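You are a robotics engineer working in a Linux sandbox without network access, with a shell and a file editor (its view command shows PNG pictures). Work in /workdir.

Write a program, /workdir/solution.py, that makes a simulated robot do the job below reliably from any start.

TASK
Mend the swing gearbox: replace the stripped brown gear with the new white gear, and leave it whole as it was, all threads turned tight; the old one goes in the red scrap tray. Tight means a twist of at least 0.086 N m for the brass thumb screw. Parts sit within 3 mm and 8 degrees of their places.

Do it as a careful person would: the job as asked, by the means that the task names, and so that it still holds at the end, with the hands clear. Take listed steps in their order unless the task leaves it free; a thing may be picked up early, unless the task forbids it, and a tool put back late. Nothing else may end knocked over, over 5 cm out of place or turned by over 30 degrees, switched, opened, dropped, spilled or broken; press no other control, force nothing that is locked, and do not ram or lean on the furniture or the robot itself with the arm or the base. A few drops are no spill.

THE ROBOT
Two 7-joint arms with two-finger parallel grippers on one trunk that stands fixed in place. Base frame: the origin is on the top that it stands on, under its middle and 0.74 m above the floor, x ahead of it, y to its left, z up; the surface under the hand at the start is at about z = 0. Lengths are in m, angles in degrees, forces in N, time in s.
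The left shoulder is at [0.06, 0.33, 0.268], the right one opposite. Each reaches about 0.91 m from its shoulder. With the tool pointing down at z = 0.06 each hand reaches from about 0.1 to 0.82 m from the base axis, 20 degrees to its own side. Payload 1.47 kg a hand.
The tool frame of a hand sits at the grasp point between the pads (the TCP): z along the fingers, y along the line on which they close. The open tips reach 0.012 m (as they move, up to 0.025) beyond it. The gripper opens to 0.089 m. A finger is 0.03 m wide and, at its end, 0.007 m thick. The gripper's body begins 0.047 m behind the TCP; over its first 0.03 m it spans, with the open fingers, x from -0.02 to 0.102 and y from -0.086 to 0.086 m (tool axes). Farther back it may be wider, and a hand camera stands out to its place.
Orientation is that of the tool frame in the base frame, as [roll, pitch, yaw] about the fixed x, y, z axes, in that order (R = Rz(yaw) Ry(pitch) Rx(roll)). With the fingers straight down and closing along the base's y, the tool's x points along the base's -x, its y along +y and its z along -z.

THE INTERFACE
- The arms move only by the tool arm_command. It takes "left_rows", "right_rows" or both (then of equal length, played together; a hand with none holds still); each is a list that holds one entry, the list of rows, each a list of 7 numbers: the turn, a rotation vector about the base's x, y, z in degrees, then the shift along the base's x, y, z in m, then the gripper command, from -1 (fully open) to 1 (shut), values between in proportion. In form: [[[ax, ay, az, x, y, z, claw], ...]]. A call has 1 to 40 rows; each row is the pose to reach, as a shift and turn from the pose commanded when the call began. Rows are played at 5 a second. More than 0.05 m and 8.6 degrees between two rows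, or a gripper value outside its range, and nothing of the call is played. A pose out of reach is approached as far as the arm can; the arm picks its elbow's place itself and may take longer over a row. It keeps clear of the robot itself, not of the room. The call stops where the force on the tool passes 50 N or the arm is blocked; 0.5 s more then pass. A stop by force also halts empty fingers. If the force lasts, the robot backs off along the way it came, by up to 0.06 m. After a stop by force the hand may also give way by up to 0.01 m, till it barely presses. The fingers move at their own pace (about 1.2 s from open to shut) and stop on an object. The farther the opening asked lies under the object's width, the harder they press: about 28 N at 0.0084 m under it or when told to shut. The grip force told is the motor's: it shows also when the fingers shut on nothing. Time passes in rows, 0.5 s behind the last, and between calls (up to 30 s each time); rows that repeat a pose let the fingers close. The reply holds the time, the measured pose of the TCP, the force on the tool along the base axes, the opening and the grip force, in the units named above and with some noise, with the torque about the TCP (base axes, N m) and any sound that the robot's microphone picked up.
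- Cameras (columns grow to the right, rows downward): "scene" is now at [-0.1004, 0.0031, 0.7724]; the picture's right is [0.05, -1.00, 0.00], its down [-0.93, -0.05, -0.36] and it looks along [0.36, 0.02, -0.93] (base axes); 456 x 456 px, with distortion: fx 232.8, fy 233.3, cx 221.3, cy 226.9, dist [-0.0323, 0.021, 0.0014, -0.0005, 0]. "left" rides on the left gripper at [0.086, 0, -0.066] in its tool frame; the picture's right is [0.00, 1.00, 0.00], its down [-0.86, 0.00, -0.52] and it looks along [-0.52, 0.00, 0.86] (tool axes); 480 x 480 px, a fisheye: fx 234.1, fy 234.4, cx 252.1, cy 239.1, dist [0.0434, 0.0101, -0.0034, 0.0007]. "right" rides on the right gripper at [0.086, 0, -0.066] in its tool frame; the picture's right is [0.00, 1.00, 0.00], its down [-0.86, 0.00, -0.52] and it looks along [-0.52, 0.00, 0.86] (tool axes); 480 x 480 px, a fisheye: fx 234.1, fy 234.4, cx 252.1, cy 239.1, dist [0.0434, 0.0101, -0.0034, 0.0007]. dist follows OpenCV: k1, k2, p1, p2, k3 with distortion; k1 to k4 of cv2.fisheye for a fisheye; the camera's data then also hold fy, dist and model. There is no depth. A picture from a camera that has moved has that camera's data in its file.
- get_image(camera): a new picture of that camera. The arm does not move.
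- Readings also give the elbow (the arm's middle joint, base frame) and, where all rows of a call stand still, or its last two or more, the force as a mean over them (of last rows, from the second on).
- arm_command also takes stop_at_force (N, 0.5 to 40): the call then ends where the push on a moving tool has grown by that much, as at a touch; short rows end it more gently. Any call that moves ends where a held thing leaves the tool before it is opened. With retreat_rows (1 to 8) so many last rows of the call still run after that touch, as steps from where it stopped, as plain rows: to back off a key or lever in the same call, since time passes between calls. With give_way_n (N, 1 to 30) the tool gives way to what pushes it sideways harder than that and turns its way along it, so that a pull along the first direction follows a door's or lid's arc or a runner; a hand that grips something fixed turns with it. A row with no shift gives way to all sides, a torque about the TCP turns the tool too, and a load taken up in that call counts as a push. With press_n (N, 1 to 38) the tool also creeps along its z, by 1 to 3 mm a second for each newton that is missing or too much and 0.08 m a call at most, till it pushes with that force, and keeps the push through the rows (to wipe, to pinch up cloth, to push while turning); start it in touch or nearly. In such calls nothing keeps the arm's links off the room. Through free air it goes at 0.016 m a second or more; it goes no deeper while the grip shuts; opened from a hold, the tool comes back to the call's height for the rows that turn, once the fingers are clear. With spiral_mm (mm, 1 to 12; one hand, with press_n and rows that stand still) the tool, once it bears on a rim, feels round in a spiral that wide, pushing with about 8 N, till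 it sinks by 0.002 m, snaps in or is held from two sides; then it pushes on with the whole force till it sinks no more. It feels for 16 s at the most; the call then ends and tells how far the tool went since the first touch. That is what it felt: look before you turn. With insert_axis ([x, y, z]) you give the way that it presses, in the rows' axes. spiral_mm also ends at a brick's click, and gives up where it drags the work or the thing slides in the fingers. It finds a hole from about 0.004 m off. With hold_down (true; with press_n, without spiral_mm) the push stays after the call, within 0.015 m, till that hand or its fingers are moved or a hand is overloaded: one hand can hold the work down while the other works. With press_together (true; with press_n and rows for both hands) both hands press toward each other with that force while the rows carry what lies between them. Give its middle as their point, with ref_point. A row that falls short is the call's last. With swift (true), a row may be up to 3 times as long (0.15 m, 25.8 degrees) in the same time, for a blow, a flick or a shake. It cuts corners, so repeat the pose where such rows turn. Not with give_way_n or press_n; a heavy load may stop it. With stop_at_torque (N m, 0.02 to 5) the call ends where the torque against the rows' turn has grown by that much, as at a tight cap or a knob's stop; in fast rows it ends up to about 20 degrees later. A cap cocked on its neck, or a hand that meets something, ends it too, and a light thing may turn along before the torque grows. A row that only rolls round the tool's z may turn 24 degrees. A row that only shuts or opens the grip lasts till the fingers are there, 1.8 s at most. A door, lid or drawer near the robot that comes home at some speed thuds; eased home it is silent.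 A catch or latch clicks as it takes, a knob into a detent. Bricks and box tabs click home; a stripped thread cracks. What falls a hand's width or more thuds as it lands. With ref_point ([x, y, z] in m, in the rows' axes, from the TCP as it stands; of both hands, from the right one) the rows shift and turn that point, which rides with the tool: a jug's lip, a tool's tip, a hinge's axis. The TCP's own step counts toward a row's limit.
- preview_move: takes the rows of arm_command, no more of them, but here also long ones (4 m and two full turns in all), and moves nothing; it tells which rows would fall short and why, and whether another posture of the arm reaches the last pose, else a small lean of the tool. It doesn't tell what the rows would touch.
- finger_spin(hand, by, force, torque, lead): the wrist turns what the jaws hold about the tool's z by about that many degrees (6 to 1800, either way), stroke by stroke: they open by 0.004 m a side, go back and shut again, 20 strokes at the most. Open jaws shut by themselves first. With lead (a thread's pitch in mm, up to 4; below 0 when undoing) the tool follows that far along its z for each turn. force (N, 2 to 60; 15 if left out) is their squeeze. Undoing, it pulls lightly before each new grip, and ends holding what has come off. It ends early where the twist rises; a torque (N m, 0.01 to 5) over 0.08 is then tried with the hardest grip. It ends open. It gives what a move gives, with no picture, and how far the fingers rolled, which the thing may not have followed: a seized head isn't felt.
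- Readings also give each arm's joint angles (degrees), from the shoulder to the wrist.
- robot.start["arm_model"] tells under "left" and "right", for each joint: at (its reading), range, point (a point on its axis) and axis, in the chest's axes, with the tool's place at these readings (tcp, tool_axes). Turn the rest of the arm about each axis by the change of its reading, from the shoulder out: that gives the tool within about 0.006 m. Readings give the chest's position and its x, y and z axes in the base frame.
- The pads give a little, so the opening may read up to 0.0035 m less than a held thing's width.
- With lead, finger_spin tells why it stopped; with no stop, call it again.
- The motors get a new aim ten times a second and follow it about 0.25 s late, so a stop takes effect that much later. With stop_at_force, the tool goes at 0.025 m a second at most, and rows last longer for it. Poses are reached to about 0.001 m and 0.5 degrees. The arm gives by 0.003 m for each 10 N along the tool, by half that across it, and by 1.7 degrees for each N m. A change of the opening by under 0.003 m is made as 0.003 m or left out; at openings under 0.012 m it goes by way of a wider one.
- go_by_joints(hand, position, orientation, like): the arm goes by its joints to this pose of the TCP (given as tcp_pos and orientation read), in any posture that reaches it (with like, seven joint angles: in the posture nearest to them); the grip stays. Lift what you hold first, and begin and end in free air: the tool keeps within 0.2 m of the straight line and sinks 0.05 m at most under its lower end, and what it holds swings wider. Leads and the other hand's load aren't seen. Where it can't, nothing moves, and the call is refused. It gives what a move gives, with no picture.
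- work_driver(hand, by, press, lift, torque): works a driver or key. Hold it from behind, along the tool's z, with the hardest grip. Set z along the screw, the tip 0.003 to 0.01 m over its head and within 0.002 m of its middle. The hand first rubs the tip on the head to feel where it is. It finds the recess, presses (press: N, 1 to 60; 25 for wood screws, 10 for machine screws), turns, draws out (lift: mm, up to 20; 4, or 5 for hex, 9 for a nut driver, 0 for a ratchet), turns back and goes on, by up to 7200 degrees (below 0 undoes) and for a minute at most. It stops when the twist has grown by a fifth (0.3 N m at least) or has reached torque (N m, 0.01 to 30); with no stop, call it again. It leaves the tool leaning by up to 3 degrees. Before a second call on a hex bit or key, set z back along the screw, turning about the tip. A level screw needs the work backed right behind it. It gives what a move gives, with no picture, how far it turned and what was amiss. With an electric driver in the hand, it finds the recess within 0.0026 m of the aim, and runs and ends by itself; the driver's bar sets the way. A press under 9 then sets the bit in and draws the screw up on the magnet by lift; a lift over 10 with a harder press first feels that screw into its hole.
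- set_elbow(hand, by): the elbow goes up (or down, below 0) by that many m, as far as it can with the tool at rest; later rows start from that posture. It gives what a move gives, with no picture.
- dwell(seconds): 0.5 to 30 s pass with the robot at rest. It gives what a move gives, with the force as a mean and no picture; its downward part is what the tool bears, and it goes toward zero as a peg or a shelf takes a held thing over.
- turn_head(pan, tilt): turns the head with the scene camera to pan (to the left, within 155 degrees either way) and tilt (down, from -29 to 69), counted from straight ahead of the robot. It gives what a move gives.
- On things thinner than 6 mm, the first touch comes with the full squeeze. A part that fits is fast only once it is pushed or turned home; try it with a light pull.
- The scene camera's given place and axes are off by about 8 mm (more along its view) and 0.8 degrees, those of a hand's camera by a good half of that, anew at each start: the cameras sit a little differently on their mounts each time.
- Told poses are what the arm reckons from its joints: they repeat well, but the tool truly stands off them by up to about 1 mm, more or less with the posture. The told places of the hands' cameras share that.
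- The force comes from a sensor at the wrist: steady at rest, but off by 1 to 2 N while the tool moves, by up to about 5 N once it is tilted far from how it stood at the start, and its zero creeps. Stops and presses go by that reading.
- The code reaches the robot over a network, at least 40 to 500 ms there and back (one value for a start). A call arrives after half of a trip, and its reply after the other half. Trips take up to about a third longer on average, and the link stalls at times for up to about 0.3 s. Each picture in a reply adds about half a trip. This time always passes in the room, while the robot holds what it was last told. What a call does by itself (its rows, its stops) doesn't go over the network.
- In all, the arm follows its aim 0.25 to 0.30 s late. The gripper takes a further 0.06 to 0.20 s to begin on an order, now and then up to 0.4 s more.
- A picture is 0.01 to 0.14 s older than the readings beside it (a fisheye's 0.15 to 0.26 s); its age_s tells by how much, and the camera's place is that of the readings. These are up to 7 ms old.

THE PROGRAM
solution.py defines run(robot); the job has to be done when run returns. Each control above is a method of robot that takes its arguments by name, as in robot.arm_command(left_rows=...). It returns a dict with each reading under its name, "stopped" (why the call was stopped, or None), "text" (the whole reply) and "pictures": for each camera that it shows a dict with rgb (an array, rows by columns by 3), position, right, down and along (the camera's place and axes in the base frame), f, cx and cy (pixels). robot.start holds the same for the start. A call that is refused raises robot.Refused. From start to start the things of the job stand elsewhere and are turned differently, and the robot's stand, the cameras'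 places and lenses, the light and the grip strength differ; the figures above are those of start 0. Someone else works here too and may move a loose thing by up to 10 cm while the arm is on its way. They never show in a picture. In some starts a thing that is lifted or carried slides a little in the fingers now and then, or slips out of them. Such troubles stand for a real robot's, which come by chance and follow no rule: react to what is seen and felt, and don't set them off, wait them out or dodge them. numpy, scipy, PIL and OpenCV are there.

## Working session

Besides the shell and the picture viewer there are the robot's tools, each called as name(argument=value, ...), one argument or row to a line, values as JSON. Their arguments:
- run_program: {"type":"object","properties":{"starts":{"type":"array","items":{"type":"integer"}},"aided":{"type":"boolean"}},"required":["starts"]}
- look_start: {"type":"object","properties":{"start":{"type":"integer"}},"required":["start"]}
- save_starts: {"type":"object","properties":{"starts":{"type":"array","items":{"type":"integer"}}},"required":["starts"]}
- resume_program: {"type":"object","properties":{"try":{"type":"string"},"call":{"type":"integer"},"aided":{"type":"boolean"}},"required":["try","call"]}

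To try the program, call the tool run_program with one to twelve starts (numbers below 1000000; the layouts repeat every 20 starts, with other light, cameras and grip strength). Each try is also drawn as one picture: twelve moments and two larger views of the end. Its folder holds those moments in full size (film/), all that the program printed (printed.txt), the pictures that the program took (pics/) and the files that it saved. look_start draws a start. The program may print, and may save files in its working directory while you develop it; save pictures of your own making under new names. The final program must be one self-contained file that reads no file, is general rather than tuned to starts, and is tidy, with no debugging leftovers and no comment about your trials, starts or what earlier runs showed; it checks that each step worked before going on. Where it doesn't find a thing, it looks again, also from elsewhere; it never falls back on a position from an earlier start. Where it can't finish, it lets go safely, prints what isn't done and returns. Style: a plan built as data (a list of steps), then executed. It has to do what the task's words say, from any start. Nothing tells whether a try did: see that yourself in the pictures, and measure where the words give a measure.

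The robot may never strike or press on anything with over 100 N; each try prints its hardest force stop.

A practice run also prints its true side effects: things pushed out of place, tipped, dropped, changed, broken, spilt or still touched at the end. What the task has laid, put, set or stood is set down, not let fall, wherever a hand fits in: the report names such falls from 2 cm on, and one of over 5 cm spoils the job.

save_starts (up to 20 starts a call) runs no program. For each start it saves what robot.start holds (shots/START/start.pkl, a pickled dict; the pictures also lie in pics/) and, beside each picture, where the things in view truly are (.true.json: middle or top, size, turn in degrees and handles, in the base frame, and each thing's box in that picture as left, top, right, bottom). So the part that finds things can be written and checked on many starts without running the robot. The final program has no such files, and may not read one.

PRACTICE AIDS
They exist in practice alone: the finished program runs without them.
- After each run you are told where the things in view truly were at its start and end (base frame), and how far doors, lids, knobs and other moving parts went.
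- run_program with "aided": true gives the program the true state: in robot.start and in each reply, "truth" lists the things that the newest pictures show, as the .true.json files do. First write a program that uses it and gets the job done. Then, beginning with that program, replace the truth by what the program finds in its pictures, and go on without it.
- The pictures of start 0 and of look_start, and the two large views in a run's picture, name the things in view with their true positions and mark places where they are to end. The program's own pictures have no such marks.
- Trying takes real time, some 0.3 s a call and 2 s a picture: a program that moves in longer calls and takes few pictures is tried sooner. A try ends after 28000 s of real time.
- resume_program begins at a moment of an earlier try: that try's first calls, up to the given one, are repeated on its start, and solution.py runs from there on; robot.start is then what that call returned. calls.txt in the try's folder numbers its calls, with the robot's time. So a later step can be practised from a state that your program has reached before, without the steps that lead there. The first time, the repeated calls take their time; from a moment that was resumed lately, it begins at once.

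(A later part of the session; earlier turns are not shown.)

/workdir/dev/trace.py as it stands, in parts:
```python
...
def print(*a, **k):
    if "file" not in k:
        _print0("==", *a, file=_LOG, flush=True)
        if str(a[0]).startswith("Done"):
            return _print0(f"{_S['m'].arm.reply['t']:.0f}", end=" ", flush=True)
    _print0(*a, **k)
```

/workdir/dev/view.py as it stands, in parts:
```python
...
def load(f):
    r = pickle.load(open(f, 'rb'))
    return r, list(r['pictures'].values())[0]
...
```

```bash
cd /workdir; cat src/60_mender.py src/70_plan.py
```

```text
# ---------------------------------------------------------------------------- the work

TRIES = 8
LOOKING = 0.05  # an opening at which the fingers hide little
TIGHT = 0.15    # N m, well over the 0.086 that is asked for
SEATED = 0.003  # how far above its seat the camera may show a part that is home
SURVEY = [HOME + (0, y, 0, 0, 0) for y in (0, 0.2, 0.4)]
SURVEY_FURTHER = [np.array([0.34, y, 0.29, yaw, 0]) for y, yaw in ((0.1, 0), (-0.12, -5), (-0.4, -60))]
CLOSE_LOOKS = ((-135, 0.02), (-90, 0), (-90, 0.06), (-45, 0.02), (-10, 0), (-10, 0.05))  # yaw, and how far ahead


class Mender:
    """The skills that the plan is made of. Each one checks its outcome, and tries again or raises Trouble."""

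    def __init__(self, robot):
        self.arm, self.bench = Arm(robot), Bench()
        self.planner = Planner(self.bench, self.arm)
        self.grip = None

    def carry_out(self, skill, *arguments):
        """Does one step. After a mishap the hand backs off, looks afresh for the part at issue and tries again."""
        for tried in range(TRIES):
            try:
                if tried:
                    self.back_off(*arguments[:1])
                return skill(self, *arguments)
            except Mishap as mishap:
                print(f"Mishap: {mishap}.")
        raise Trouble(f"it went wrong {TRIES} times")

    def back_off(self, part=None):
        self.move(raised(self.arm.aim, 0.02), 0.005)
        if part and self.grip is None:
            part.doubted = True
            self.seek(part)

    # -- moving and looking

    def move(self, stance, step=0.03):
        stopped = self.arm.go(stance, step)
        self.check_load()
        if stopped or not self.arm.is_at(stance, 0.02):
            raise Mishap("the arm fell short")

    def check_load(self):
        if self.grip and self.arm.width < self.grip.hold.width - 0.003:
            part = self.grip.part
            self.let_go_of("loose")
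            raise Mishap(f"the {part.name} slipped out of the fingers")

    def let_go_of(self, nest):
        part = self.grip.part
        part.pose, part.nest, self.grip = self.arm.pose @ self.grip.held, nest, None

    def travel(self, stance, opening=None):
        """Goes to a stance over everything that is in the way."""
        arm = self.arm
        opening = arm.opening if opening is None else opening
        corners = [stance]
        if np.linalg.norm((stance - arm.aim)[:2]) > 0.01 or np.linalg.norm((stance - arm.aim)[3:]) > 10:
            corners = self.planner.way(arm.aim, stance, max(opening, arm.width), self.grip)
        if corners is None:
            raise Mishap("there is no clear way")
        for corner in corners:
            upright = np.allclose(corner[[0, 1, 3, 4]], arm.aim[[0, 1, 3, 4]])
            if corner is not corners[0] or len(corners) == 1:
                arm.opening = opening
            if not np.allclose(corner, arm.aim) or corner is stance and abs(arm.width - opening) > 0.003 and not self.grip:
                self.move(corner, 0.008 if upright and self.grip else 0.025)

    def spot(self, thing, view):
        """Looks for a thing in a view and notes where it is. A screw may have been moved along with its block."""
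        seen = self.bench.find(thing, view)
        if seen is None and thing.nest == "block" and self.spot(self.bench.block, view):
            seen = self.bench.find(thing, view)
        if seen is not None:
            self.bench.note(thing, seen)
        return seen is not None

    def views_from(self, stances, opening):
        """Goes to each of these stances that can be reached, and gives the view from there."""
        for stance in stances:
            way = self.planner.way(self.arm.aim, stance, opening, self.grip)
            if way and self.arm.can_follow(way):
                self.travel(stance, opening)
                yield self.arm.look()

    def seek(self, thing):
        opening = 0 if self.grip else LOOKING
        for view in self.views_from(self.planner.lookouts(thing, opening, self.grip), opening):
            if self.spot(thing, view) and (self.grip or thing.is_plain or self.examine(thing, view)):
                return
        raise Trouble(f"the {thing.name} is nowhere to be seen")

    def examine(self, part, first_view):
        """Measures a part that doesn't plainly stand on the mat. False if it turns out not to be there."""
        views = [*islice(self.views_from(self.planner.side_views(part, LOOKING), LOOKING), 3), first_view][:3]
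        seen = self.bench.find_fallen(part, views) if len(views) > 1 else None
        if seen is None:
            part.missed_at += (part.pose,)
        else:
            self.bench.note(part, seen)
            part.doubted = False
        return seen is not None

    def locate(self, part):
        """Looks for a part from here, and from elsewhere if need be. Tells whether the one look was enough."""
        if not self.spot(part, self.arm.look()):
            print(f"The {part.name} isn't where it was. Looking for it.")
            part.missed_at += (part.pose,)
        elif part.is_plain:
            return True
        self.seek(part)
        return False

    def survey(self):
        """Finds the gearbox, measures it and the camera's seat from all sides, then finds the loose things."""
        arm, bench = self.arm, self.bench
        arm.make_ready()
        views = []
        for stances in (SURVEY, SURVEY_FURTHER):
            for stance in stances:
                self.move(stance)
                views.append(arm.look())
            if bench.find_gearbox(views) and self.measure(views):
                break
        else:
            raise Trouble("the gearbox is nowhere to be seen")
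        for thing in (bench.block, bench.tray, bench.new_gear):
            sightings = [seen for seen in (bench.find(thing, view) for view in views) if seen is not None]
            if sightings:
                bench.note(thing, max(sightings, key=lambda seen: seen.merit))
            else:
                self.seek(thing)
        bench.map_out(views)

    def measure(self, views):
        """Adds close views of the gearbox, and tells whether its model fits them."""
        arm, bench = self.arm, self.bench
        bench.map_out(views)
        near = []
        for yaw, ahead in CLOSE_LOOKS:
            stance = within_reach(np.r_[carried(shift(*bench.gearbox[:2, 3]) @ turn(z=yaw), [ahead, 0, 0.15]), yaw, 0])
            if stance is not None and self.planner.is_free(stance, WIDEST):
                self.travel(stance, WIDEST)
                near.append(arm.look())
        error, support = bench.measure_gearbox(near) if len(near) > 2 and bench.find_gearbox(near) else (None, 0)
        if support < 0.55:
            self.travel(HOME)
            return False
        arm.camera_error = error
        views += near
        for view in views:
            view.correct(error)
        return True

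    # -- taking and putting

    def bring(self, part, goal):
        """Brings a part to its seat, the screw block, the scrap tray or a bare spot of the mat, by other stops if need be."""
        for _ in range(TRIES):
            if self.bench.is_at(part, goal):
                return
            if goal == "seat" and part.kind is SCREW and self.grip is None:
                self.square_cover()
            stop = self.take(part, goal) if self.grip is None else goal
            if not self.put(stop) and not self.set_aside(but=stop):
                raise Trouble(f"there is nowhere to set the {part.name} down")
            self.locate(part)
        if not self.bench.is_at(part, goal):
            raise Trouble(f"the {part.name} didn't get there in {TRIES} tries")

    def take(self, part, goal):
        """Picks a part up. Tells where it can be taken with that grip."""
        grip, stop = self.planner.choose_grip(part, goal)
        for _ in range(4):
            self.travel(raised(grip.stance, HOVER), grip.hold.opening)
            expected = part.pose
            in_sight = self.locate(part)
            grip, stop = self.planner.choose_grip(part, goal)
            if in_sight and apart(expected, part.pose) < 0.008:
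                break
        else:
            raise Mishap(f"the {part.name} doesn't show from close by")
        part.missed_at, part.doubted = (), False
        part.firm = part.firm and apart(part.pose, self.bench.seat_of(part)) < 0.005
        self.reach_for(grip)
        if part.firm and part.kind is SCREW:
            self.unscrew(grip)
        else:
            self.close_on(grip)
            grip.memorise(self.arm.look())
        self.grip, part.nest, self.arm.sounds = grip, "hand", ""
        if part.firm:
            self.pull_off(part)
        elif 5 < lean(part.pose) < 45:
            self.move(self.arm.aim + np.r_[0.012 * part.pose[:3, 2], 0, 0], 0.003)
        return stop

    def reach_for(self, grip):
        """Brings the open fingers down on both sides of a part."""
        self.travel(raised(grip.stance, HOVER), grip.hold.opening)
        if not self.arm.lower(grip.stance, 0.004, 4):
            self.arm.settle(grip.stance)
        elif self.arm.aim[2] - grip.stance[2] > 0.0025:
            raise Mishap("the fingers came down on something")

    def close_on(self, grip):
        self.arm.set_fingers(0)
        self.check_hold(grip)
        grip.close_at(self.arm.pose)

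    def check_hold(self, grip):
        if not -0.0025 < self.arm.width - grip.hold.width < 0.002:
            self.arm.set_fingers(max(grip.hold.opening, self.arm.width + 0.006))
            raise Mishap(f"the fingers didn't close on the {grip.part.name}")

    def pull_off(self, part):
        start = self.arm.aim
        self.arm.play(between(start, raised(start, 0.018), 0.001))
        self.check_load()
        if self.arm.pose[2, 3] - start[2] < 0.012:
            self.arm.play([start])
            self.arm.set_fingers(self.grip.hold.opening)
            self.let_go_of("seat")
            raise Mishap(f"the {part.name} didn't come off")
        part.firm = False

    def put(self, goal):
        """Sets the load down at a goal and lifts the hand off it. False if it didn't go in and is still held."""
        arm, bench, grip = self.arm, self.bench, self.grip
        part, holder = grip.part, {"block": bench.block, "tray": bench.tray}.get(goal)
        for _ in range(3):
            if holder:
                self.seek(holder)
            place = self.planner.choose_place(grip, goal)
            if place is None:
                return False
            self.travel(place.hover)
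            view = arm.look()
            grip.update(view)
            if holder and not bench.follow(holder, view, (part.kind.shape, view.tool @ grip.held)):
                print(f"The {holder.name} isn't where it was. Looking for it.")
                continue
            place = self.planner.choose_place(grip, goal)
            if place is None:
                return False
            if self.sink(place):
                self.let_go_of(goal if goal in ("seat", "block") else "loose")
                arm.set_fingers(grip.hold.opening)
                self.move(raised(arm.aim, HOVER), 0.01)
                return True
            print(f"The {part.name} didn't go down into its place. Trying again.")
            if not holder and goal != "seat":
                bench.avoid(tool(place.stance))
            self.move(raised(arm.aim, max(place.hover[2] - arm.aim[2], 0.005)), 0.004)
        return False

    def set_aside(self, but=None):
        """Sets the load down where it can be gripped afresh."""
        goals = (self.grip.part.kind.stand, "mat", "side", "upturned")
        return any(self.put(goal) for goal in goals if goal != but or goal == "mat")

    def sink(self, place):
        """Lowers the load till it bears, and feels for the shaft or hole if that is too early. Tells whether it is down."""
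        arm, depth = self.arm, place.stance[2]
        self.travel(raised(place.stance, place.entry + 0.006))
        if place.entry:
            arm.settle(arm.aim)
        bears = arm.lower(raised(place.stance, -0.008))
        self.check_load()
        slack = 0.0025 if place.entry else 0.008
        if bears and place.entry and arm.aim[2] - depth > 0.0018:
            if arm.press(6, spiral_mm=3, insert_axis=[0, 0, -1]):
                slack = 0.005
            self.check_load()
            bears = arm.lower(raised(arm.aim, depth - 0.008 - arm.aim[2]))
            self.check_load()
        return bears and arm.aim[2] - depth < slack

    # -- the cover, the screws and the knob

    def square_cover(self):
        """Turns the cover on the shaft till its holes lie over the threads, unless a screw keeps it there."""
        arm, bench, cover = self.arm, self.bench, self.bench.cover
        if any(screw.nest == "seat" for screw in bench.screws):
            return
        for _ in range(4):
            grip = grip_on(cover, COVER.holds[0], self.planner.usual_yaw)
            self.travel(raised(grip.stance, HOVER), grip.hold.opening)
            if not self.spot(cover, arm.look()) or cover.nest != "seat":
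                raise Trouble("the cover isn't on the gearbox")
            off = wrapped(heading(cover.pose) - heading(bench.gearbox))
            if abs(off) < 0.8:
                return
            self.reach_for(grip)
            self.close_on(grip)
            arm.play(between(arm.aim, facing(arm.aim, arm.aim[3] - off), 1, 2))
            arm.set_fingers(grip.hold.opening)
        self.move(raised(arm.aim, HOVER), 0.01)

    def regrip(self, grip, yaw):
        """Opens the fingers, turns the hand round a screw to this yaw and grips it afresh."""
        arm = self.arm
        stance = grip_on(grip.part, grip.hold, yaw).stance
        way = [arm.aim, *between(arm.aim, stance, 0.003, 22), stance, stance]
        arm.play(way, [grip.hold.opening] * (len(way) - 1) + [0])
        self.check_hold(grip)
        grip.close_at(arm.pose)

    def turn_screw(self, screw, yaw, pace=22, **options):
        """Turns the gripped screw till the hand faces this yaw, following its thread. Tells whether that was stopped.

        On the way in it leans on the screw a little. A push from the side shows that the hand is off the screw's axis.
        """
        arm, start = self.arm, self.arm.aim
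        first = raised(start, -0.001 * (yaw < start[3]))
        stopped = arm.play(between(first, raised(facing(first, yaw), PITCH * (yaw - start[3]) / 360), 1, pace), **options)
        if not stopped:
            arm.give_way()
        height = self.height_of(screw) + PITCH * (arm.aim[3] - start[3]) / 360
        screw.pose = self.bench.seat_of(screw) @ shift(z=np.clip(height, 0, screw.rise))
        return stopped

    def height_of(self, part):
        return part.pose[2, 3] - self.bench.seat_of(part)[2, 3]

    def unscrew(self, grip):
        """Turns a screw out till a light pull lifts it. Each pull is made with a fresh grip, so that it doesn't jam."""
        screw = grip.part
        low, high = self.planner.stroke(grip.stance, screw)
        for _ in range(int(360 * (THREAD_TURNS + 4) / (high - low))):
            self.regrip(grip, low)
            if self.height_of(screw) > screw.rise - 0.2 * PITCH:
                grip.memorise(self.arm.look())
                screw.firm = self.arm.is_held_down()
                if not screw.firm:
                    return
            self.turn_screw(screw, high)
        self.arm.set_fingers(grip.hold.opening)
        raise Mishap(f"the {screw.name} didn't come off its thread")

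    def start_thread(self, screw):
        """Turns a screw in by a turn or so, till it withstands a light pull."""
        self.bring(screw, "seat")
        grip = grip_on(screw, SCREW.holds[0], self.planner.usual_yaw)
        low, high = self.planner.stroke(grip.stance, screw)
        self.reach_for(grip)
        self.regrip(grip, high)
        for _ in range(3):
            for _ in range(int(np.ceil(400 / (high - low)))):
                self.turn_screw(screw, low)
                self.regrip(grip, high)
            screw.firm = self.arm.is_held_down()
            if screw.firm:
                break
            self.arm.lower(raised(self.arm.aim, -0.008))
            screw.pose = self.bench.seat_of(screw) @ shift(z=screw.rise)
        self.arm.set_fingers(grip.hold.opening)
        self.move(raised(self.arm.aim, HOVER), 0.01)
        if not screw.firm:
            raise Trouble(f"the {screw.name} doesn't catch its thread")

    def tighten(self, screw):
        """Turns a screw down till it bears on the cover, then twists it tight and looks that it is down."""
        arm = self.arm
        for _ in range(3):
            grip = grip_on(screw, SCREW.holds[0], self.planner.usual_yaw)
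            low, high = self.planner.stroke(grip.stance, screw)
            self.reach_for(grip)
            while self.height_of(screw) > 1.2 * PITCH:
                self.regrip(grip, high)
                if self.turn_screw(screw, low):
                    break
            for _ in range(int(3 * 360 / (high - low))):
                self.regrip(grip, high)
                if self.turn_screw(screw, low, 10, stop_at_torque=0.08):
                    break
            tight = False
            for _ in range(4):
                arm.set_fingers(grip.hold.opening)
                self.move(grip_on(screw, grip.hold, high - 20).stance)
                tight = arm.twist(TIGHT)
                if tight:
                    break
            arm.set_fingers(grip.hold.opening)
            self.move(raised(arm.aim, HOVER), 0.01)
            self.travel(raised(grip.stance, HOVER))
            if self.spot(screw, arm.look()) and tight and self.height_of(screw) < SEATED:
                return
        raise Trouble(f"the {screw.name} doesn't get tight")

    def press_home(self, knob):
        """Presses the knob down with the shut fingertips till it snaps on."""
        arm = self.arm
        self.bring(knob, "seat")
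        top = np.r_[carried(self.bench.seat_of(knob), [0, 0, KNOB.height + tip_reach(0)]), self.planner.usual_yaw, 0]
        self.travel(raised(top, 0.02), 0)
        for force in (25, 38, 38):
            arm.settle(raised(top, 0.008))
            arm.lower(raised(top, -0.004), 0.001)
            arm.press(force, 12)
            self.move(raised(top, 0.02), 0.005)
            knob.firm = "snap" in arm.sounds
            if knob.firm:
                return
        raise Trouble("the knob doesn't snap on")

    def inspect(self):
        """Looks that the gearbox is whole and that the old gear lies in the tray."""
        bench = self.bench
        for part in (bench.knob, *bench.screws, bench.cover):
            self.locate(part)
            if part.nest != "seat" or self.height_of(part) > SEATED:
                raise Trouble(f"the {part.name} isn't in its place")
        self.seek(bench.tray)
        self.seek(bench.old_gear)
        if not bench.is_at(bench.old_gear, "tray"):
            self.bring(bench.old_gear, "tray")

    def stand_clear(self):
        """Sets down what is still held and lifts the hand away."""
        arm = self.arm
        with suppress(Trouble, arm.robot.Refused):
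            if self.grip:
                self.set_aside()
        if arm.opening == 0 and arm.width > 0.003:
            arm.lower(raised(arm.aim, -arm.aim[2]), 0.004)
            arm.set_fingers(arm.width + 0.01)
        arm.go(raised(arm.aim, max(HOME[2] - arm.aim[2], 0)), 0.015)


# ---------------------------------------------------------------------------- the plan

def make_plan(bench):
    """The job as a list of steps: what is to be done, the skill that does it, and what that is given."""
    near, far = bench.screws
    return [
        ("find the gearbox, the screw block, the tray and the white gear", Mender.survey),
        ("pull the knob off", Mender.bring, bench.knob, "mat"),
        ("take the near screw out", Mender.bring, near, "block"),
        ("take the far screw out", Mender.bring, far, "block"),
        ("lift the cover off", Mender.bring, bench.cover, "mat"),
        ("put the brown gear in the scrap tray", Mender.bring, bench.old_gear, "tray"),
        ("fit the white gear", Mender.bring, bench.new_gear, "seat"),
        ("put the cover on", Mender.bring, bench.cover, "seat"),
        ("put the far screw in", Mender.bring, far, "seat"),
        ("start the far screw's thread", Mender.start_thread, far),
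        ("put the near screw in", Mender.bring, near, "seat"),
        ("start the near screw's thread", Mender.start_thread, near),
        ("tighten the near screw", Mender.tighten, near),
        ("tighten the far screw", Mender.tighten, far),
        ("put the knob on", Mender.bring, bench.knob, "seat"),
        ("press the knob home", Mender.press_home, bench.knob),
        ("check the work", Mender.inspect),
    ]


def run(robot):
    mender = Mender(robot)
    plan = make_plan(mender.bench)
    for index, (task, skill, *arguments) in enumerate(plan):
        try:
            mender.carry_out(skill, *arguments)
        except (Trouble, robot.Refused) as trouble:
            print(f"Stopped: {trouble}.")
            print("Not done: " + "; ".join(step[0] for step in plan[index:]) + ".")
            break
        print(f"Done: {task}.")
    with suppress(robot.Refused):
        mender.stand_clear()
```

```bash
cd /workdir; ls runs | tail -30; cat dev/trace.py; cat dev/drops.py; tail -25 runs/020_start26/trace.txt | cut -c1-400
```

```text
017_start12
017_start13
017_start15
017_start16
017_start3
017_start5
017_start9
018_start21
018_start22
018_start24
018_start25
018_start26
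018_start27
018_start28
018_start31
018_start32
018_start37
019_start0
020_start20
020_start21
020_start23
020_start26
020_start27
020_start29
020_start30
020_start33
020_start34
020_start35
020_start36
020_start37


# ======================================================================== development trace (not part of the final file)
import pickle as _pickle, time as _time
_S = {"n": 0, "m": None, "truth": []}
_NAMES = {'knob': 'black swing knob', 'cover': 'cream gearbox cover', 'brown gear': 'stripped brown gear', 'white gear': 'white gear',
          'screw block': 'screw block', 'scrap tray': 'red scrap tray', 'near screw': 'brass thumb screw', 'far screw': 'brass thumb screw'}
_LOG = open("trace.txt", "w")
def _log(*a):
    print(*a, file=_LOG, flush=True)
def _r(v, k=1000, d=1):
    return np.round(np.asarray(v, float) * k, d).tolist()
def _true(thing, pose):
    ts = [t for t in _S["truth"] if t.get("name") == _NAMES[thing.name] and "centre" in t]
    if not ts: return ""
    mid = thing.kind.middle(pose) if thing.kind is not COVER else carried(pose, [0, -0.0133, 0.0085])
    t = min(ts, key=lambda t: np.linalg.norm(np.array(t["centre"]) - mid))
    return f"ERR {_r(mid - t['centre'])} true yaw {t['yaw']} tilt {t['tilt']}"
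_call0 = Arm._call
def _call(self, name, **arguments):
    _call0(self, name, **arguments)
    r = self.reply; _S["n"] += 1
    rows = arguments.get("right_rows", [[]])[0]
    opts = {k: v for k, v in arguments.items() if k not in ("right_rows", "left_rows")}
    tail = r["text"].split("head pan")[1].split("\n", 1)[1:] if "head pan" in r["text"] else ""
    _log(f"   [{_S['n']}] t{r['t']} {name} n{len(rows)} {opts if opts else ''} p{_r(r['right_tcp_pos'])} o{r['right_orientation']} F{r['right_wrist_force']} Tz{r['right_wrist_torque'][2]} w{r['right_grip_width']}", " ".join(tail).replace("\n", "; ")[:200])
Arm._call = _call
def _look(self):
    r = self.robot.get_image(camera="right"); _S["n"] += 1
    _S["truth"] = r.get("truth", [])
    m = _S["m"]
    _pickle.dump({**self.reply, **r, "mount": self.mount, "error": self.camera_error, "gearbox": m.bench.gearbox,
                  "things": [(t.name, t.pose, t.nest) for t in m.bench.things], "held": m.grip and (m.grip.part.name, m.grip.held, m.grip.seems)}, open(f"v{_S['n']:04d}.pkl", "wb"))
    _log(f"   [{_S['n']}] look")
    return View(r["pictures"]["right"], self.width, self.mount, self.camera_error)
Arm.look = _look
_follow0 = Arm.can_follow
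def _can_follow(self, corners):
    ok = _follow0(self, corners); _S["n"] += 1
    if not ok: _log(f"   [{_S['n']}] preview FAILS", [_r(c, 1, 3) for c in corners])
    return ok
Arm.can_follow = _can_follow
_find0 = Bench.find
def _find(self, thing, view):
    seen = _find0(self, thing, view)
    _log("  find", thing.name, None if seen is None else f"{seen.nest} merit {seen.merit:.2f} at {_r(seen.pose[:3, 3])} lean {lean(seen.pose):.0f} heading {heading(seen.pose):.1f} {_true(thing, seen.pose)}")
    return seen
Bench.find = _find
def _wrap(cls, name, after):
    old = getattr(cls, name)
    def new(self, *a, **k):
        t = _time.process_time()
        out = old(self, *a, **k)
        _log(f"  {name} ({_time.process_time() - t:.1f}s)", after(self, out, *a))
        return out
    setattr(cls, name, new)
_wrap(Bench, "find_gearbox", lambda s, o, v: o and (_r(s.gearbox[:2, 3]), round(heading(s.gearbox))))
_wrap(Bench, "measure_gearbox", lambda s, o, v: (len(v), round(o[1], 2), _r(s.gearbox[:2, 3]), round(heading(s.gearbox), 2), _r(o[0][:3, 3]), _true(s.knob, s.knob.pose)))
_wrap(Bench, "find_fallen", lambda s, o, t, v: (t.name, len(v), o and f"merit {o.merit:.2f} at {_r(t.kind.middle(o.pose))} lean {lean(o.pose):.0f} az {heading(o.pose @ turn(y=-90)):.0f} {_true(t, o.pose)}"))
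_wrap(Bench, "follow", lambda s, o, t, v, l: (t.name, o, _r(t.pose[:2, 3]), round(heading(t.pose), 1), _true(t, t.pose)))
_wrap(Grip, "memorise", lambda s, o, v: (s.part.name, _r(s.held[:3, 3]), "seems", _r(s.seems[:2, 3]), round(heading(v.tool @ s.held), 1), _true(s.part, v.tool @ s.held)))
_wrap(Grip, "update", lambda s, o, v: (s.part.name, _r(s.held[:3, 3]), "lean", round(lean(v.tool @ s.held), 1), round(heading(v.tool @ s.held), 1), _true(s.part, v.tool @ s.held)))
_wrap(Planner, "choose_grip", lambda s, o, p, g: (p.name, _r(o[0].stance[:3]), _r(o[0].stance[3:], 1), o[0].hold.width, o[1]))
_wrap(Planner, "choose_place", lambda s, o, g, goal: (goal, o and (_r(o.stance[:3]), _r(o.stance[3:], 1))))
_wrap(Planner, "stroke", lambda s, o, *a: o)
_wrap(Mender, "sink", lambda s, o, p: (o, _r(s.arm.aim[:3] - p.stance[:3])))
_init0 = Mender.__init__
def _init(self, robot):
    _init0(self, robot); _S["m"] = self
Mender.__init__ = _init
_print0 = print
def print(*a, **k):
    if "file" not in k:
        _print0("==", *a, file=_LOG, flush=True)
        if str(a[0]).startswith("Done"):
            return _print0(f"{_S['m'].arm.reply['t']:.0f}", end=" ", flush=True)
    _print0(*a, **k)

# ======================================================================== development: lets things fall on purpose
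_D = {"rng": None, "left": None, "carry": None, "step": 0}
_DROP_SHARE = {"screw": 0.45, "knob": 0.2, "gear": 0.2, "cover": 0.0}
_go0 = Arm.go
def _go(self, stance, step=0.03, **options):
    m = _S["m"]
    if _D["rng"] is None:
        _D["rng"] = np.random.default_rng(int(abs(self.robot.start["pictures"]["right"]["f"]) * 1000) + int(_time.time()) % 100000)
    if m.grip is not None and not options and stance[2] > 0.06:
        if _D["carry"] is not m.grip:
            _D["carry"] = m.grip
            fresh = _D.get("last") != _D["step"]
            _D["left"] = _D["rng"].uniform(0.04, 0.26) if fresh and _D["rng"].random() < _DROP_SHARE.get(m.grip.part.name.split()[-1], 0) else np.inf
        length = np.linalg.norm((stance - self.aim)[:3])
        if length > _D["left"]:
            _go0(self, self.aim + (stance - self.aim) * _D["left"] / length, step)
            part = m.grip.part; at = self.pose @ m.grip.held
            self.set_fingers(m.grip.hold.width + 0.012); self.set_fingers(0)
            r = self.robot.get_image(camera="right"); _S["n"] += 1; _S["truth"] = r.get("truth", [])
            ts = [t for t in _S["truth"] if t.get("name") == _NAMES[part.name] and "centre" in t]
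            _log("== DROP", part.name, "from", _r(at[:3, 3], d=0), "rel", _r(at[:3, 3] - m.bench.gearbox[:3, 3], d=0), "->", [(_r(t["centre"], d=0), t["tilt"]) for t in ts])
            _D["left"], _D["last"] = np.inf, _D["step"]
            return True
        _D["left"] -= length
    return _go0(self, stance, step, **options)
Arm.go = _go
_carry0 = Mender.carry_out
def _carry(self, *a):
    _D["step"] += 1
    return _carry0(self, *a)
Mender.carry_out = _carry
   [392] preview FAILS [[0.387, -0.23, 0.16, -65.818, -52.0], [0.233, -0.057, 0.16, -89.905, 15.0], [0.233, -0.057, 0.13, -89.905, 15.0], [0.233, -0.057, 0.111, -89.905, 15.0]]
   [393] preview FAILS [[0.387, -0.23, 0.16, -65.818, -52.0], [0.236, -0.057, 0.16, -104.905, 15.0], [0.236, -0.057, 0.13, -104.905, 15.0], [0.236, -0.057, 0.111, -104.905, 15.0]]
   [394] preview FAILS [[0.387, -0.23, 0.16, -65.818, -52.0], [0.229, -0.058, 0.16, -74.905, 15.0], [0.229, -0.058, 0.13, -74.905, 15.0], [0.229, -0.058, 0.111, -74.905, 15.0]]
   [395] preview FAILS [[0.387, -0.23, 0.16, -65.818, -52.0], [0.226, -0.059, 0.16, -59.905, 15.0], [0.226, -0.059, 0.13, -59.905, 15.0], [0.226, -0.059, 0.111, -59.905, 15.0]]
  choose_place (0.5s) ('seat', ([223.4, -60.9, 111.3], [-44.9, 15.0]))
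   [397] t630.4 arm_command n17  p[387.1, -229.7, 159.6] o[179.9, -51.9, 114.1] F[1.0, 0.9, -0.8] Tz0.16 w0.0176 
   [398] t632.6 arm_command n10  p[271.7, -112.5, 160.3] o[179.9, -5.4, 128.6] F[0.0, 0.0, -0.3] Tz0.01 w0.0176 
== Mishap: the arm fell short.
== Stopped: row 1 steps farther than a row can; nothing moved.
== Not done: put the near screw in; start the near screw's thread; tighten the near screw; tighten the far screw; put the knob on; press the knob home; check the work.
   [399] preview FAILS [[0.223, -0.061, 0.16, -44.905, 15.0], [0.318, -0.356, 0.16, -89.905, 0.0], [0.318, -0.356, 0.13, -89.905, 0.0]]
   [400] preview FAILS [[0.223, -0.061, 0.16, -44.905, 15.0], [0.268, -0.306, 0.16, -179.905, 0.0], [0.268, -0.306, 0.13, -179.905, 0.0]]
   [401] preview FAILS [[0.223, -0.061, 0.16, -44.905, 15.0], [0.268, -0.306, 0.16, -179.905, 0.0], [0.268, -0.306, 0.13, -179.905, 0.0]]
   [402] preview FAILS [[0.223, -0.061, 0.16, -44.905, 15.0], [0.36, -0.39, 0.16, -89.905, 0.0], [0.36, -0.39, 0.13, -89.905, 0.0]]
   [403] preview FAILS [[0.223, -0.061, 0.16, -44.905, 15.0], [0.36, -0.25, 0.16, -89.905, 0.0], [0.36, -0.25, 0.13, -89.905, 0.0]]
   [404] preview FAILS [[0.223, -0.061, 0.16, -44.905, 15.0], [0.2, -0.39, 0.16, -89.905, 0.0], [0.2, -0.39, 0.13, -89.905, 0.0]]
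   [405] preview FAILS [[0.223, -0.061, 0.16, -44.905, 15.0], [0.2, -0.25, 0.16, -89.905, 0.0], [0.2, -0.25, 0.13, -89.905, 0.0]]
   [406] preview FAILS [[0.223, -0.061, 0.16, -44.905, 15.0], [0.36, -0.53, 0.16, -89.905, 0.0], [0.36, -0.53, 0.13, -89.905, 0.0]]
   [407] preview FAILS [[0.223, -0.061, 0.16, -44.905, 15.0], [0.2, -0.53, 0.16, -89.905, 0.0], [0.2, -0.53, 0.13, -89.905, 0.0]]
   [408] preview FAILS [[0.223, -0.061, 0.175, -44.905, 15.0], [0.36, -0.11, 0.175, -89.905, 0.0], [0.36, -0.11, 0.13, -89.905, 0.0]]
   [409] preview FAILS [[0.223, -0.061, 0.16, -44.905, 15.0], [0.2, -0.11, 0.16, -89.905, 0.0], [0.2, -0.11, 0.13, -89.905, 0.0]]
   [410] preview FAILS [[0.223, -0.061, 0.16, -44.905, 15.0], [0.36, 0.03, 0.16, -89.905, 0.0], [0.36, 0.03, 0.13, -89.905, 0.0]]
   [411] preview FAILS [[0.223, -0.061, 0.16, -44.905, 15.0], [0.2, 0.03, 0.16, -89.905, 0.0], [0.2, 0.03, 0.13, -89.905, 0.0]]
   [412] preview FAILS [[0.223, -0.061, 0.16, -44.905, 15.0], [0.36, 0.17, 0.16, -89.905, 0.0], [0.36, 0.17, 0.13, -89.905, 0.0]]
   [413] preview FAILS [[0.223, -0.061, 0.16, -44.905, 15.0], [0.2, 0.17, 0.16, -89.905, 0.0], [0.2, 0.17, 0.13, -89.905, 0.0]]
```

```bash
cd /workdir; tail -25 runs/020_start23/trace.txt | cut -c1-600; cat runs/020_start23/printed.txt | tail; cat runs/020_start26/printed.txt | tail
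```

```text
   [293] look
  find_fallen (4.6s) ('white gear', 3, 'merit 1.77 at [310.2, -228.0, 10.9] lean 109 az 73 ERR [0.2, 0.0, -0.1] true yaw 12.0 tilt 109')
  choose_grip (3.9s) ('white gear', [307.9, -235.2, 34.8], [-107.2, 0.0], 0.025, 'handy')
   [295] t555.2 arm_command n1  p[310.3, -228.3, 100.0] o[180.0, 0.0, -90.0] F[-0.7, 0.4, 0.5] Tz0.0 w0.0496 
   [296] t560.0 arm_command n20  p[308.8, -235.0, 100.0] o[-180.0, 0.0, 57.9] F[-0.8, 0.2, 0.9] Tz0.01 w0.0344 
   [297] t561.2 arm_command n2  p[308.4, -235.2, 99.8] o[-180.0, 0.1, 72.9] F[-0.7, 0.1, 0.6] Tz0.02 w0.0344 
   [298] t562.2 arm_command n1  p[307.8, -234.8, 84.5] o[-180.0, 0.1, 72.8] F[-0.5, 0.5, 0.6] Tz0.01 w0.0344 
   [299] look
  find white gear fallen merit 2.16 at [306.1, -240.5, 15.1] lean 109 heading -107.2 ERR [-0.3, -0.7, -0.1] true yaw 12.0 tilt 109
  choose_grip (3.8s) ('white gear', [307.5, -235.9, 34.8], [-107.2, 0.0], 0.025, 'handy')
   [301] t569.1 arm_command n1  p[308.1, -235.9, 84.6] o[-180.0, 0.1, 72.8] F[-0.7, 0.2, 0.9] Tz0.01 w0.0344 
   [302] t572.5 arm_command n13 {'stop_at_force': 4} p[307.4, -236.2, 34.8] o[-179.8, -0.4, 72.9] F[-0.5, 0.1, 0.6] Tz0.01 w0.0344 
   [303] t574.1 arm_command n2  p[307.8, -236.2, 35.1] o[-179.9, -0.4, 72.8] F[-0.7, 0.0, 1.2] Tz0.01 w0.0252 
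   [304] look
  memorise (0.0s) ('white gear', [-4.7, 0.0, 20.0], 'seems', [0.0, 0.2], -107.6, 'ERR [-0.6, -0.5, -0.1] true yaw 12.0 tilt 109')
  choose_place (0.1s) ('handy', ([335.0, -250.2, 29.6], [-195.4, -42.0]))
   [306] t579.1 arm_command n17  p[307.2, -236.3, 165.1] o[179.9, 0.1, 72.8] F[-0.6, 0.4, 0.3] Tz0.0 w0.0252 
   [307] t583.2 arm_command n14  p[334.6, -249.5, 164.1] o[179.8, -42.2, -15.3] F[0.4, 0.0, 1.5] Tz-0.01 w0.0252 
   [308] t585.2 arm_command n15  p[334.7, -250.3, 123.8] o[-179.7, -42.0, -15.7] F[0.5, -0.1, 1.7] Tz0.0 w0.0252 
== Mishap: the arm fell short.
== Stopped: row 1 steps farther than a row can; nothing moved.
== Not done: fit the white gear; put the cover on; put the far screw in; start the far screw's thread; put the near screw in; start the near screw's thread; tighten the near screw; tighten the far screw; put the knob on; press the knob home; check the work.
  choose_place (0.0s) ('mat', None)
  choose_place (0.0s) ('mat', None)
  choose_place (0.1s) ('side', ([305.9, -265.8, 29.6], [-90.4, -42.0]))
30 92 221 353 388 424 Mishap: the white gear slipped out of the fingers.
Mishap: the arm fell short.
Stopped: row 1 steps farther than a row can; nothing moved.
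Not done: fit the white gear; put the cover on; put the far screw in; start the far screw's thread; put the near screw in; start the near screw's thread; tighten the near screw; tighten the far screw; put the knob on; press the knob home; check the work.
26 81 200 319 351 381 419 458 488 522 Mishap: the near screw slipped out of the fingers.
Mishap: the arm fell short.
Stopped: row 1 steps farther than a row can; nothing moved.
Not done: put the near screw in; start the near screw's thread; tighten the near screw; tighten the far screw; put the knob on; press the knob home; check the work.
```

```bash
cd /workdir; ls runs/020_start26 | head -20; python3 - <<'E'
import pickle,glob
for d in ('020_start26','020_start23'):
    fs=sorted(glob.glob(f'runs/{d}/v*.pkl'))
    r=pickle.load(open(fs[-1],'rb'))
    print(fs[-1], r['right_joint angles'], r['right_elbow'], r['right_tcp_pos'], r['right_orientation'])
    print(r['text'][:1500])
E
tail -30 runs/020_start26/calls.txt | cut -c1-200 | head -24; sed -n '/\[37[0-9]\]/,/\[393\]/p' runs/020_start26/trace.txt | cut -c1-220
```

```text
calls.txt
film
film.png
pics
printed.txt
solution.py
trace.txt
v0004.pkl
v0006.pkl
v0008.pkl
v0011.pkl
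v0013.pkl
v0015.pkl
v0017.pkl
v0019.pkl
v0021.pkl
v0025.pkl
v0034.pkl
v0040.pkl
v0047.pkl
runs/020_start26/v0391.pkl [143.2, -56.5, -148.9, 104.4, -162.2, -58.1, 41.2] [0.2921, -0.4702, 0.3919] [0.3874, -0.2297, 0.0293] [179.9, -52.0, 114.2]
taken
runs/020_start23/v0304.pkl [27.1, -13.9, -7.9, 170.4, -3.8, 23.3, -49.9] [0.046, -0.3461, 0.5649] [0.3078, -0.2362, 0.0351] [-179.9, -0.4, 72.8]
taken
384 616.3 s arm_command
385 618.8 s arm_command
386 618.9 s get_image
387 619.7 s preview_move
388 620.5 s arm_command
389 623.8 s arm_command
390 625.4 s arm_command
391 625.4 s get_image
392 625.6 s preview_move
393 625.8 s preview_move
394 626.0 s preview_move
395 626.1 s preview_move
396 626.3 s preview_move
397 630.4 s arm_command
398 632.6 s arm_command
399 632.8 s preview_move
400 632.9 s preview_move
401 633.1 s preview_move
402 633.2 s preview_move
403 633.4 s preview_move
404 633.5 s preview_move
405 633.6 s preview_move
406 633.8 s preview_move
407 633.9 s preview_move
   [371] t595.9 arm_command n2  p[379.8, -213.2, 129.9] o[-179.9, 0.0, 90.3] F[0.0, 0.4, -0.1] Tz0.0 w0.0496 
   [372] t597.1 arm_command n3  p[379.6, -212.9, 77.0] o[-179.8, -0.1, 90.3] F[0.0, 0.4, -0.1] Tz0.02 w0.0496 
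   [373] look
   [375] t598.8 arm_command n4  p[379.4, -212.8, 152.4] o[-179.9, -0.2, 90.3] F[-0.2, 0.4, -0.3] Tz0.01 w0.0496 
   [376] t601.9 arm_command n12  p[380.3, -213.6, 151.8] o[179.8, 0.3, 0.0] F[-0.1, 0.1, -0.1] Tz0.0 w0.0496 
   [377] t603.1 arm_command n3  p[380.0, -213.4, 77.1] o[-180.0, 0.1, 0.0] F[-0.1, 0.2, -0.1] Tz0.01 w0.0496 
   [378] look
   [380] t606.4 arm_command n12  p[379.9, -212.1, 76.8] o[-180.0, -0.1, -90.1] F[-0.2, 0.4, -0.1] Tz0.01 w0.0496 
   [381] look
  find_fallen (4.1s) ('near screw', 3, 'merit 1.58 at [379.6, -212.3, 7.1] lean 67 az -66 ERR [0.6, -0.3, 0.1] true yaw -4.0 tilt 68')
  choose_grip (0.1s) ('near screw', [387.2, -229.2, 29.0], [-65.8, -52.0], 0.018, 'seat')
   [383] t611.7 arm_command n1  p[379.8, -212.7, 79.5] o[-180.0, -0.1, -90.0] F[-0.1, 0.1, -0.1] Tz0.01 w0.0496 
   [384] t616.3 arm_command n20  p[384.7, -224.3, 78.6] o[180.0, -35.9, 51.1] F[-1.3, 1.9, -0.8] Tz-0.18 w0.0277 
   [385] t618.8 arm_command n9  p[386.7, -229.7, 78.8] o[179.6, -51.9, 114.8] F[0.9, 1.2, -0.6] Tz0.16 w0.0277 
   [386] look
  find near screw fallen merit 2.15 at [374.2, -201.1, 1.6] lean 67 heading -65.8 ERR [0.5, -0.9, 0.1] true yaw -4.0 tilt 68
  choose_grip (0.0s) ('near screw', [387.1, -229.7, 29.0], [-65.8, -52.0], 0.018, 'seat')
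   [388] t620.5 arm_command n1  p[386.7, -229.6, 79.0] o[-180.0, -52.0, 114.0] F[0.5, 1.1, -0.7] Tz0.1 w0.0277 
   [389] t623.8 arm_command n13 {'stop_at_force': 4} p[387.3, -229.7, 29.3] o[179.9, -52.0, 114.2] F[0.6, 1.0, -0.7] Tz0.13 w0.0277 
   [390] t625.4 arm_command n2  p[387.4, -229.7, 29.3] o[179.9, -52.0, 114.2] F[0.8, 1.0, -0.6] Tz0.14 w0.0176 
   [391] look
  memorise (0.0s) ('near screw', [-2.4, -0.0, 41.9], 'seems', [-0.4, -0.4], -66.1, 'ERR [0.7, -0.9, 0.5] true yaw -4.0 tilt 68')
   [392] preview FAILS [[0.387, -0.23, 0.16, -65.818, -52.0], [0.233, -0.057, 0.16, -89.905, 15.0], [0.233, -0.057, 0.13, -89.905, 15.0], [0.233, -0.057, 0.111, -89.905, 15.0]]
   [393] preview FAILS [[0.387, -0.23, 0.16, -65.818, -52.0], [0.236, -0.057, 0.16, -104.905, 15.0], [0.236, -0.057, 0.13, -104.905, 15.0], [0.236, -0.057, 0.111, -104.905, 15.0]]
```

```bash
cd /workdir; python3 - <<'E'
import pickle
s=pickle.load(open('shots/0/start.pkl','rb'))
print(s.keys())
am=s['arm_model']['right']
print(am)
E
cat src/10_shapes.py src/15_things.py
```

```text
dict_keys(['stopped', 'text', 't', 'left_tcp_pos', 'left_orientation', 'left_wrist_force', 'left_wrist_torque', 'left_grip_width', 'left_gripper_force', 'left_joint angles', 'left_elbow', 'right_tcp_pos', 'right_orientation', 'right_wrist_force', 'right_wrist_torque', 'right_grip_width', 'right_gripper_force', 'right_joint angles', 'right_elbow', 'chest position', 'chest axes', 'head pan, tilt', 'pictures', 'arm_model'])
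{'at': [73.7, -44.4, -40.56, 123.8, -27.12, 92.52, -139.12], 'range': [[-175.0, 175.0], [-116.0, 118.0], [-175.0, 175.0], [-3.0, 181.0], [-175.0, 175.0], [-95.0, 178.0], [-175.0, 175.0]], 'point': [[0.06, -0.33, 0.0], [0.06, -0.33, 0.0], [0.0025, -0.5268, 0.2094], [0.0432, -0.509, 0.2373], [0.3225, -0.3133, 0.3214], [0.3225, -0.3133, 0.3214], [0.3799, -0.2635, 0.2244]], 'axis': [[0.0, 0.0, 1.0], [-0.9598, 0.2806, 0.0], [-0.1963, -0.6715, 0.7145], [-0.5989, 0.6591, 0.4549], [0.7544, 0.6549, 0.0443], [-0.6555, 0.7552, -0.0005], [0.0006, -0.0002, -1.0]], 'slides': [False, False, False, False, False, False, False], 'tcp': [0.38, -0.2636, 0.0746], 'tool_axes': [[-1.0, -0.0013, -0.0006], [-0.0013, 1.0, -0.0002], [0.0006, -0.0002, -1.0]]}

# ---------------------------------------------------------------------------- solid models

@dataclass
class Cylinder:
    radius: float
    low: float
    high: float
    x: float = 0.0
    y: float = 0.0

    def depth(self, points):
        """How deep the points lie inside; below 0 outside."""
        across = self.radius - np.hypot(points[:, 0] - self.x, points[:, 1] - self.y)
        return np.minimum(across, np.minimum(points[:, 2] - self.low, self.high - points[:, 2]))

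    def entry(self, eye, rays, trim):
        """How far along each ray it is met; infinite where it is missed."""
        offset = eye[:2] - (self.x, self.y)
        square = rays[:, 0] ** 2 + rays[:, 1] ** 2 + 1e-12
        middle = -(rays[:, :2] @ offset) / square
        half = middle ** 2 - (offset @ offset - (self.radius - trim) ** 2) / square
        ends = (np.array([[self.low + trim], [self.high - trim]]) - eye[2]) / (rays[:, 2] + 1e-12)
        first = np.maximum(middle - np.sqrt(np.abs(half)), ends.min(0))
        last = np.minimum(middle + np.sqrt(np.abs(half)), ends.max(0))
        return np.where((half > 0) & (first < last) & (last > 0), first, np.inf)

    def edges(self):
        return [circle(self.radius, z, self.x, self.y) for z in (self.low, self.high)]

    def flanks(self, eye):
        """The two lines along which its side turns out of sight."""
        offset = eye[:2] - (self.x, self.y)
        reach = np.linalg.norm(offset)
        if reach <= self.radius:
            return []
        angles = np.arctan2(offset[1], offset[0]) + np.arccos(self.radius / reach) * np.array([-1, 1])
        feet = np.c_[self.x + self.radius * np.cos(angles), self.y + self.radius * np.sin(angles)]
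        return [line([*foot, self.low], [*foot, self.high]) for foot in feet]


@dataclass
class Box:
    low: tuple
    high: tuple

    def depth(self, points):
        return np.minimum(points - self.low, self.high - points).min(1)

    def entry(self, eye, rays, trim):
        ends = (np.array([np.add(self.low, trim), np.subtract(self.high, trim)]) - eye)[:, None] / (rays + 1e-12)
        first, last = ends.min(0).max(1), ends.max(0).min(1)
        return np.where((first < last) & (last > 0), first, np.inf)

    def edges(self):
        corners = np.array([[x, y, z] for x, y, z in np.ndindex(2, 2, 2)])
        places = np.where(corners, self.high, self.low)
        return [line(places[i], places[j]) for i in range(8) for j in range(i)
                if np.abs(corners[i] - corners[j]).sum() == 1]

    def flanks(self, eye):
        return []


def circle(radius, z, x=0.0, y=0.0):
    """Points on a level circle, each followed by the circle's direction there."""
    angles = np.linspace(0, 2 * np.pi, int(np.clip(radius * 4000, 14, 48)), endpoint=False)
    cos, sin, flat = np.cos(angles), np.sin(angles), np.zeros_like(angles)
    return np.c_[x + radius * cos, y + radius * sin, z + flat, -sin, cos, flat]


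def line(a, b):
    """Points on a line, each followed by its direction."""
    way = np.subtract(b, a)
    length = np.linalg.norm(way)
    count = int(length / 0.002)
    shares = (np.arange(count)[:, None] + 0.5) / max(count, 1)
    return np.c_[a + shares * way, np.tile(way / length, (count, 1))]


class Shape:
    """A body made of cylinders and boxes, with the rims of its holes as marks."""

    def __init__(self, solids, marks=()):
        self.solids = solids
        edges = [self._outer(edge, solid) for solid in solids for edge in solid.edges()]
        self.edges = np.vstack([*edges, *marks])

    def _outer(self, edge, owner):
        for solid in self.solids:
            if solid is not owner:
                edge = edge[solid.depth(edge[:, :3]) < -1e-4]
        return edge

    def outline(self, eye):
        """All lines that may show as edges from the eye, hidden or not."""
        return np.vstack([self.edges, *(flank for solid in self.solids for flank in solid.flanks(eye))])

    def entry(self, pose, rays, trim=0.0):
        """How far along rays from the origin the body at this pose is met."""
        eye, rays = inverse(pose)[:3, 3], rays @ pose[:3, :3]
        return np.min([solid.entry(eye, rays, trim) for solid in self.solids], axis=0)

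    def depth(self, pose, points):
        """How deep the points lie inside the body at this pose; below 0 outside."""
        points = carried(inverse(pose), points)
        return np.max([solid.depth(points) for solid in self.solids], axis=0)

    def points(self, pose):
        return carried(pose, self.edges[:, :3])


def gap_between(a, b):
    """The room between two bodies, each a shape with its pose; below 0 where they overlap."""
    return -max(a[0].depth(a[1], b[0].points(b[1])).max(), b[0].depth(b[1], a[0].points(a[1])).max())


# ---------------------------------------------------------------------------- the hand and the things

WIDEST = 0.089
SHOULDER = np.array([0.06, -0.33, 0.268])
OWN_BODY = Shape([Cylinder(0.06, 0, 0.32, *SHOULDER[:2]), Cylinder(0.045, 0, 0.5)])


def tip_reach(opening):
    """How far the fingertips stand beyond the TCP at this opening."""
    return float(np.interp(opening, [0, 0.012, 0.026, 0.035, 0.05, WIDEST], [0.0245, 0.0253, 0.0253, 0.0246, 0.023, 0.0124]))


@lru_cache(maxsize=None)
def _hand_shape(opening, whole):
    tip, gap = tip_reach(opening), opening / 2
    solids = [Box((-0.02, -0.06, -0.09), (0.032, 0.06, -0.043))]
    for inner, outer, end in ((0, 0.0075, tip), (0.004, 0.02, tip - 0.02), (0.004, 0.044, tip - 0.042)):
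        solids += [Box((-0.015, gap + inner, -0.06), (0.015, gap + outer, end)),
                   Box((-0.015, -gap - outer, -0.06), (0.015, -gap - inner, end))]
    if whole:
        solids += [Box((0, -0.028, -0.11), (0.102, 0.028, -0.047)), Cylinder(0.056, -0.17, -0.077), Cylinder(0.06, -0.26, -0.17)]
    return Shape(solids)


def hand_shape(opening, whole=False):
    """The hand in the tool frame: the whole of it, or only what its own camera sees."""
    return _hand_shape(round(opening, 3), whole)


@dataclass
class Hold:
    """A round section of a part for the pads: its middle on the axis, its width, and how far the tips reach past."""
    height: float
    width: float
    depth: float

    @property
    def opening(self):
        return self.width + 0.01


@dataclass
class Kind:
    """What a thing is like. Its frame stands at the foot of its axis, z up."""
    shape: Shape
    colour: str
    height: float
    radius: float
    rests: tuple = (0,)        # the leans at which it stays lying
    holds: tuple = ()          # the first is the one for fitting it
    round: bool = True
    rights_itself: float = 0   # let go at up to this lean, it comes to stand
    stand: str = "mat"         # where it stands safely

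    def resting(self, lean_angle, azimuth=0.0):
        """Its pose on the ground, with the middle of its axis over the origin and its top leaning to azimuth."""
        pose = turn(z=azimuth) @ turn(y=lean_angle) @ shift(z=-self.height / 2)
        lift = self.height / 2 if lean_angle % 180 == 0 else -self.shape.points(pose)[:, 2].min()
        return shift(z=lift) @ pose

    def resting_poses(self, step):
        """For each lean at which it rests, its poses on the ground this many degrees apart."""
        return [[self.resting(angle, azimuth) for azimuth in range(0, 1 if self.round and angle % 180 == 0 else 360, step)]
                for angle in self.rests]

    def middle(self, pose):
        return carried(pose, [0, 0, self.height / 2])


def gear_kind(colour, hub):
    shape = Shape([Cylinder(0.0127, 0.0002, 0.0096), Cylinder(hub / 2, 0.0096, 0.026)],
                  [circle(0.0034, 0.026), circle(0.0034, 0.0002)])
    return Kind(shape, colour, 0.026, 0.014, (0, 90, 109, 180), (Hold(0.021, hub, 0.0045), Hold(0.005, 0.025, 0.004)),
                rights_itself=25)


EAR = 0.04           # from the shaft to each screw
PITCH = 0.0008
THREAD_TURNS = 5.6
BLOCK_HOLE = 0.022   # from the screw block's middle to each hole

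NEW_GEAR = gear_kind("pale", 0.014)
OLD_GEAR = gear_kind("brown", 0.0133)
KNOB = Kind(Shape([Cylinder(0.0098, 0.0012, 0.0196)], [circle(0.0034, 0.0012)]),
            "dark", 0.02, 0.012, (0, 90, 180), (Hold(0.01, 0.0198, 0.008),), rights_itself=20)
SCREW = Kind(Shape([Cylinder(0.002, 0.001, 0.0082), Cylinder(0.0049, 0.0082, 0.0164), Cylinder(0.0087, 0.0164, 0.0278)]),
             "brass", 0.028, 0.012, (0, 67, 90, 180), (Hold(0.022, 0.018, 0.0055), Hold(0.019, 0.018, 0.003)), stand="block")
COVER = Kind(Shape([Box((-0.028, -0.0503, 0), (0.028, 0.0237, 0.003)), Box((-0.0482, -0.009, 0), (0.0482, 0.009, 0.003)),
                    Cylinder(0.012, 0.003, 0.017)],
                   [circle(0.0033, 0.017), circle(0.0026, 0.003, -EAR), circle(0.0026, 0.003, EAR)]),
             "pale", 0.017, 0.045, holds=(Hold(0.01, 0.0235, 0.0053),), round=False)
BLOCK = Kind(Shape([Box((-0.04, -0.02, 0), (0.04, 0.02, 0.018))],
                   [circle(0.0027, 0.018, -BLOCK_HOLE), circle(0.0027, 0.018, BLOCK_HOLE)]),
             "wood", 0.018, 0.035, round=False)
TRAY = Kind(Shape([Box((-0.05, -0.04, 0), (0.05, 0.04, 0.024))]), "red", 0.024, 0.05, round=False)
TRAY_WALLS = Shape([Box((-0.05, -0.04, 0), (0.05, 0.04, 0.004)),
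                    Box((-0.05, -0.04, 0), (-0.046, 0.04, 0.024)), Box((0.046, -0.04, 0), (0.05, 0.04, 0.024)),
                    Box((-0.05, -0.04, 0), (0.05, -0.036, 0.024)), Box((-0.05, 0.036, 0), (0.05, 0.04, 0.024))])

# The gearbox's frame stands on the bench under the long shaft, x along the screws, y toward the motor.
STAND = Shape([Box((-0.045, -0.0448, 0), (0.0797, 0.1053, 0.022)), Box((-0.0216, 0.055, 0.022), (0.0586, 0.069, 0.1006))])
WORKS = Shape([Box((-0.028, -0.05, 0.022), (0.028, 0.024, 0.055)), Cylinder(0.003, 0.055, 0.106),
               Box((-0.028, -0.05, 0.055), (0.028, -0.047, 0.0715)), Box((-0.028, 0.021, 0.055), (0.028, 0.024, 0.0715)),
               Box((-0.048, -0.008, 0.055), (-0.025, 0.008, 0.0715)), Box((0.025, -0.008, 0.055), (0.048, 0.008, 0.0715)),
               Box((-0.028, -0.05, 0.055), (-0.025, 0.024, 0.0715)), Box((0.025, -0.05, 0.055), (0.028, 0.024, 0.0715)),
               Box((-0.004, 0.025, 0.022), (0.041, 0.036, 0.082)), Box((-0.014, 0.036, 0.022), (0.051, 0.098, 0.094)),
               Box((0.015, 0.098, 0.057), (0.022, 0.16, 0.065))])
FIXING_TABS = Shape([Box((0.007, -0.066, 0), (0.028, 0.126, 0.005))])
SHAFT_TOP = 0.106
COVER_TOP = 0.075


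@dataclass(eq=False)
class Thing:
    name: str
    kind: Kind
    seat: np.ndarray = None    # its place in the gearbox's frame
    rise: float = 0.0          # how far above that it stands till it is pressed or screwed home
    pose: np.ndarray = None    # where it was last known to be
    nest: str = "loose"        # "seat", "block", "hand", "loose", or "fallen": loose in a pose measured from several sides
    firm: bool = False         # pressed on or screwed in
    doubted: bool = False      # it fell, or a grip on it failed, since it was last measured
    missed_at: tuple = ()      # where a close look didn't show it

    @property
    def is_plain(self):
        """Whether one view is enough to tell how it stands."""
        stands = self.kind is not SCREW and lean(self.pose) < 1 and self.pose[2, 3] < 0.005
        return self.nest == "seat" or not self.doubted and (self.nest != "loose" or stands)

    @property
    def body(self):
        return (TRAY_WALLS if self.kind is TRAY else self.kind.shape), self.pose
```

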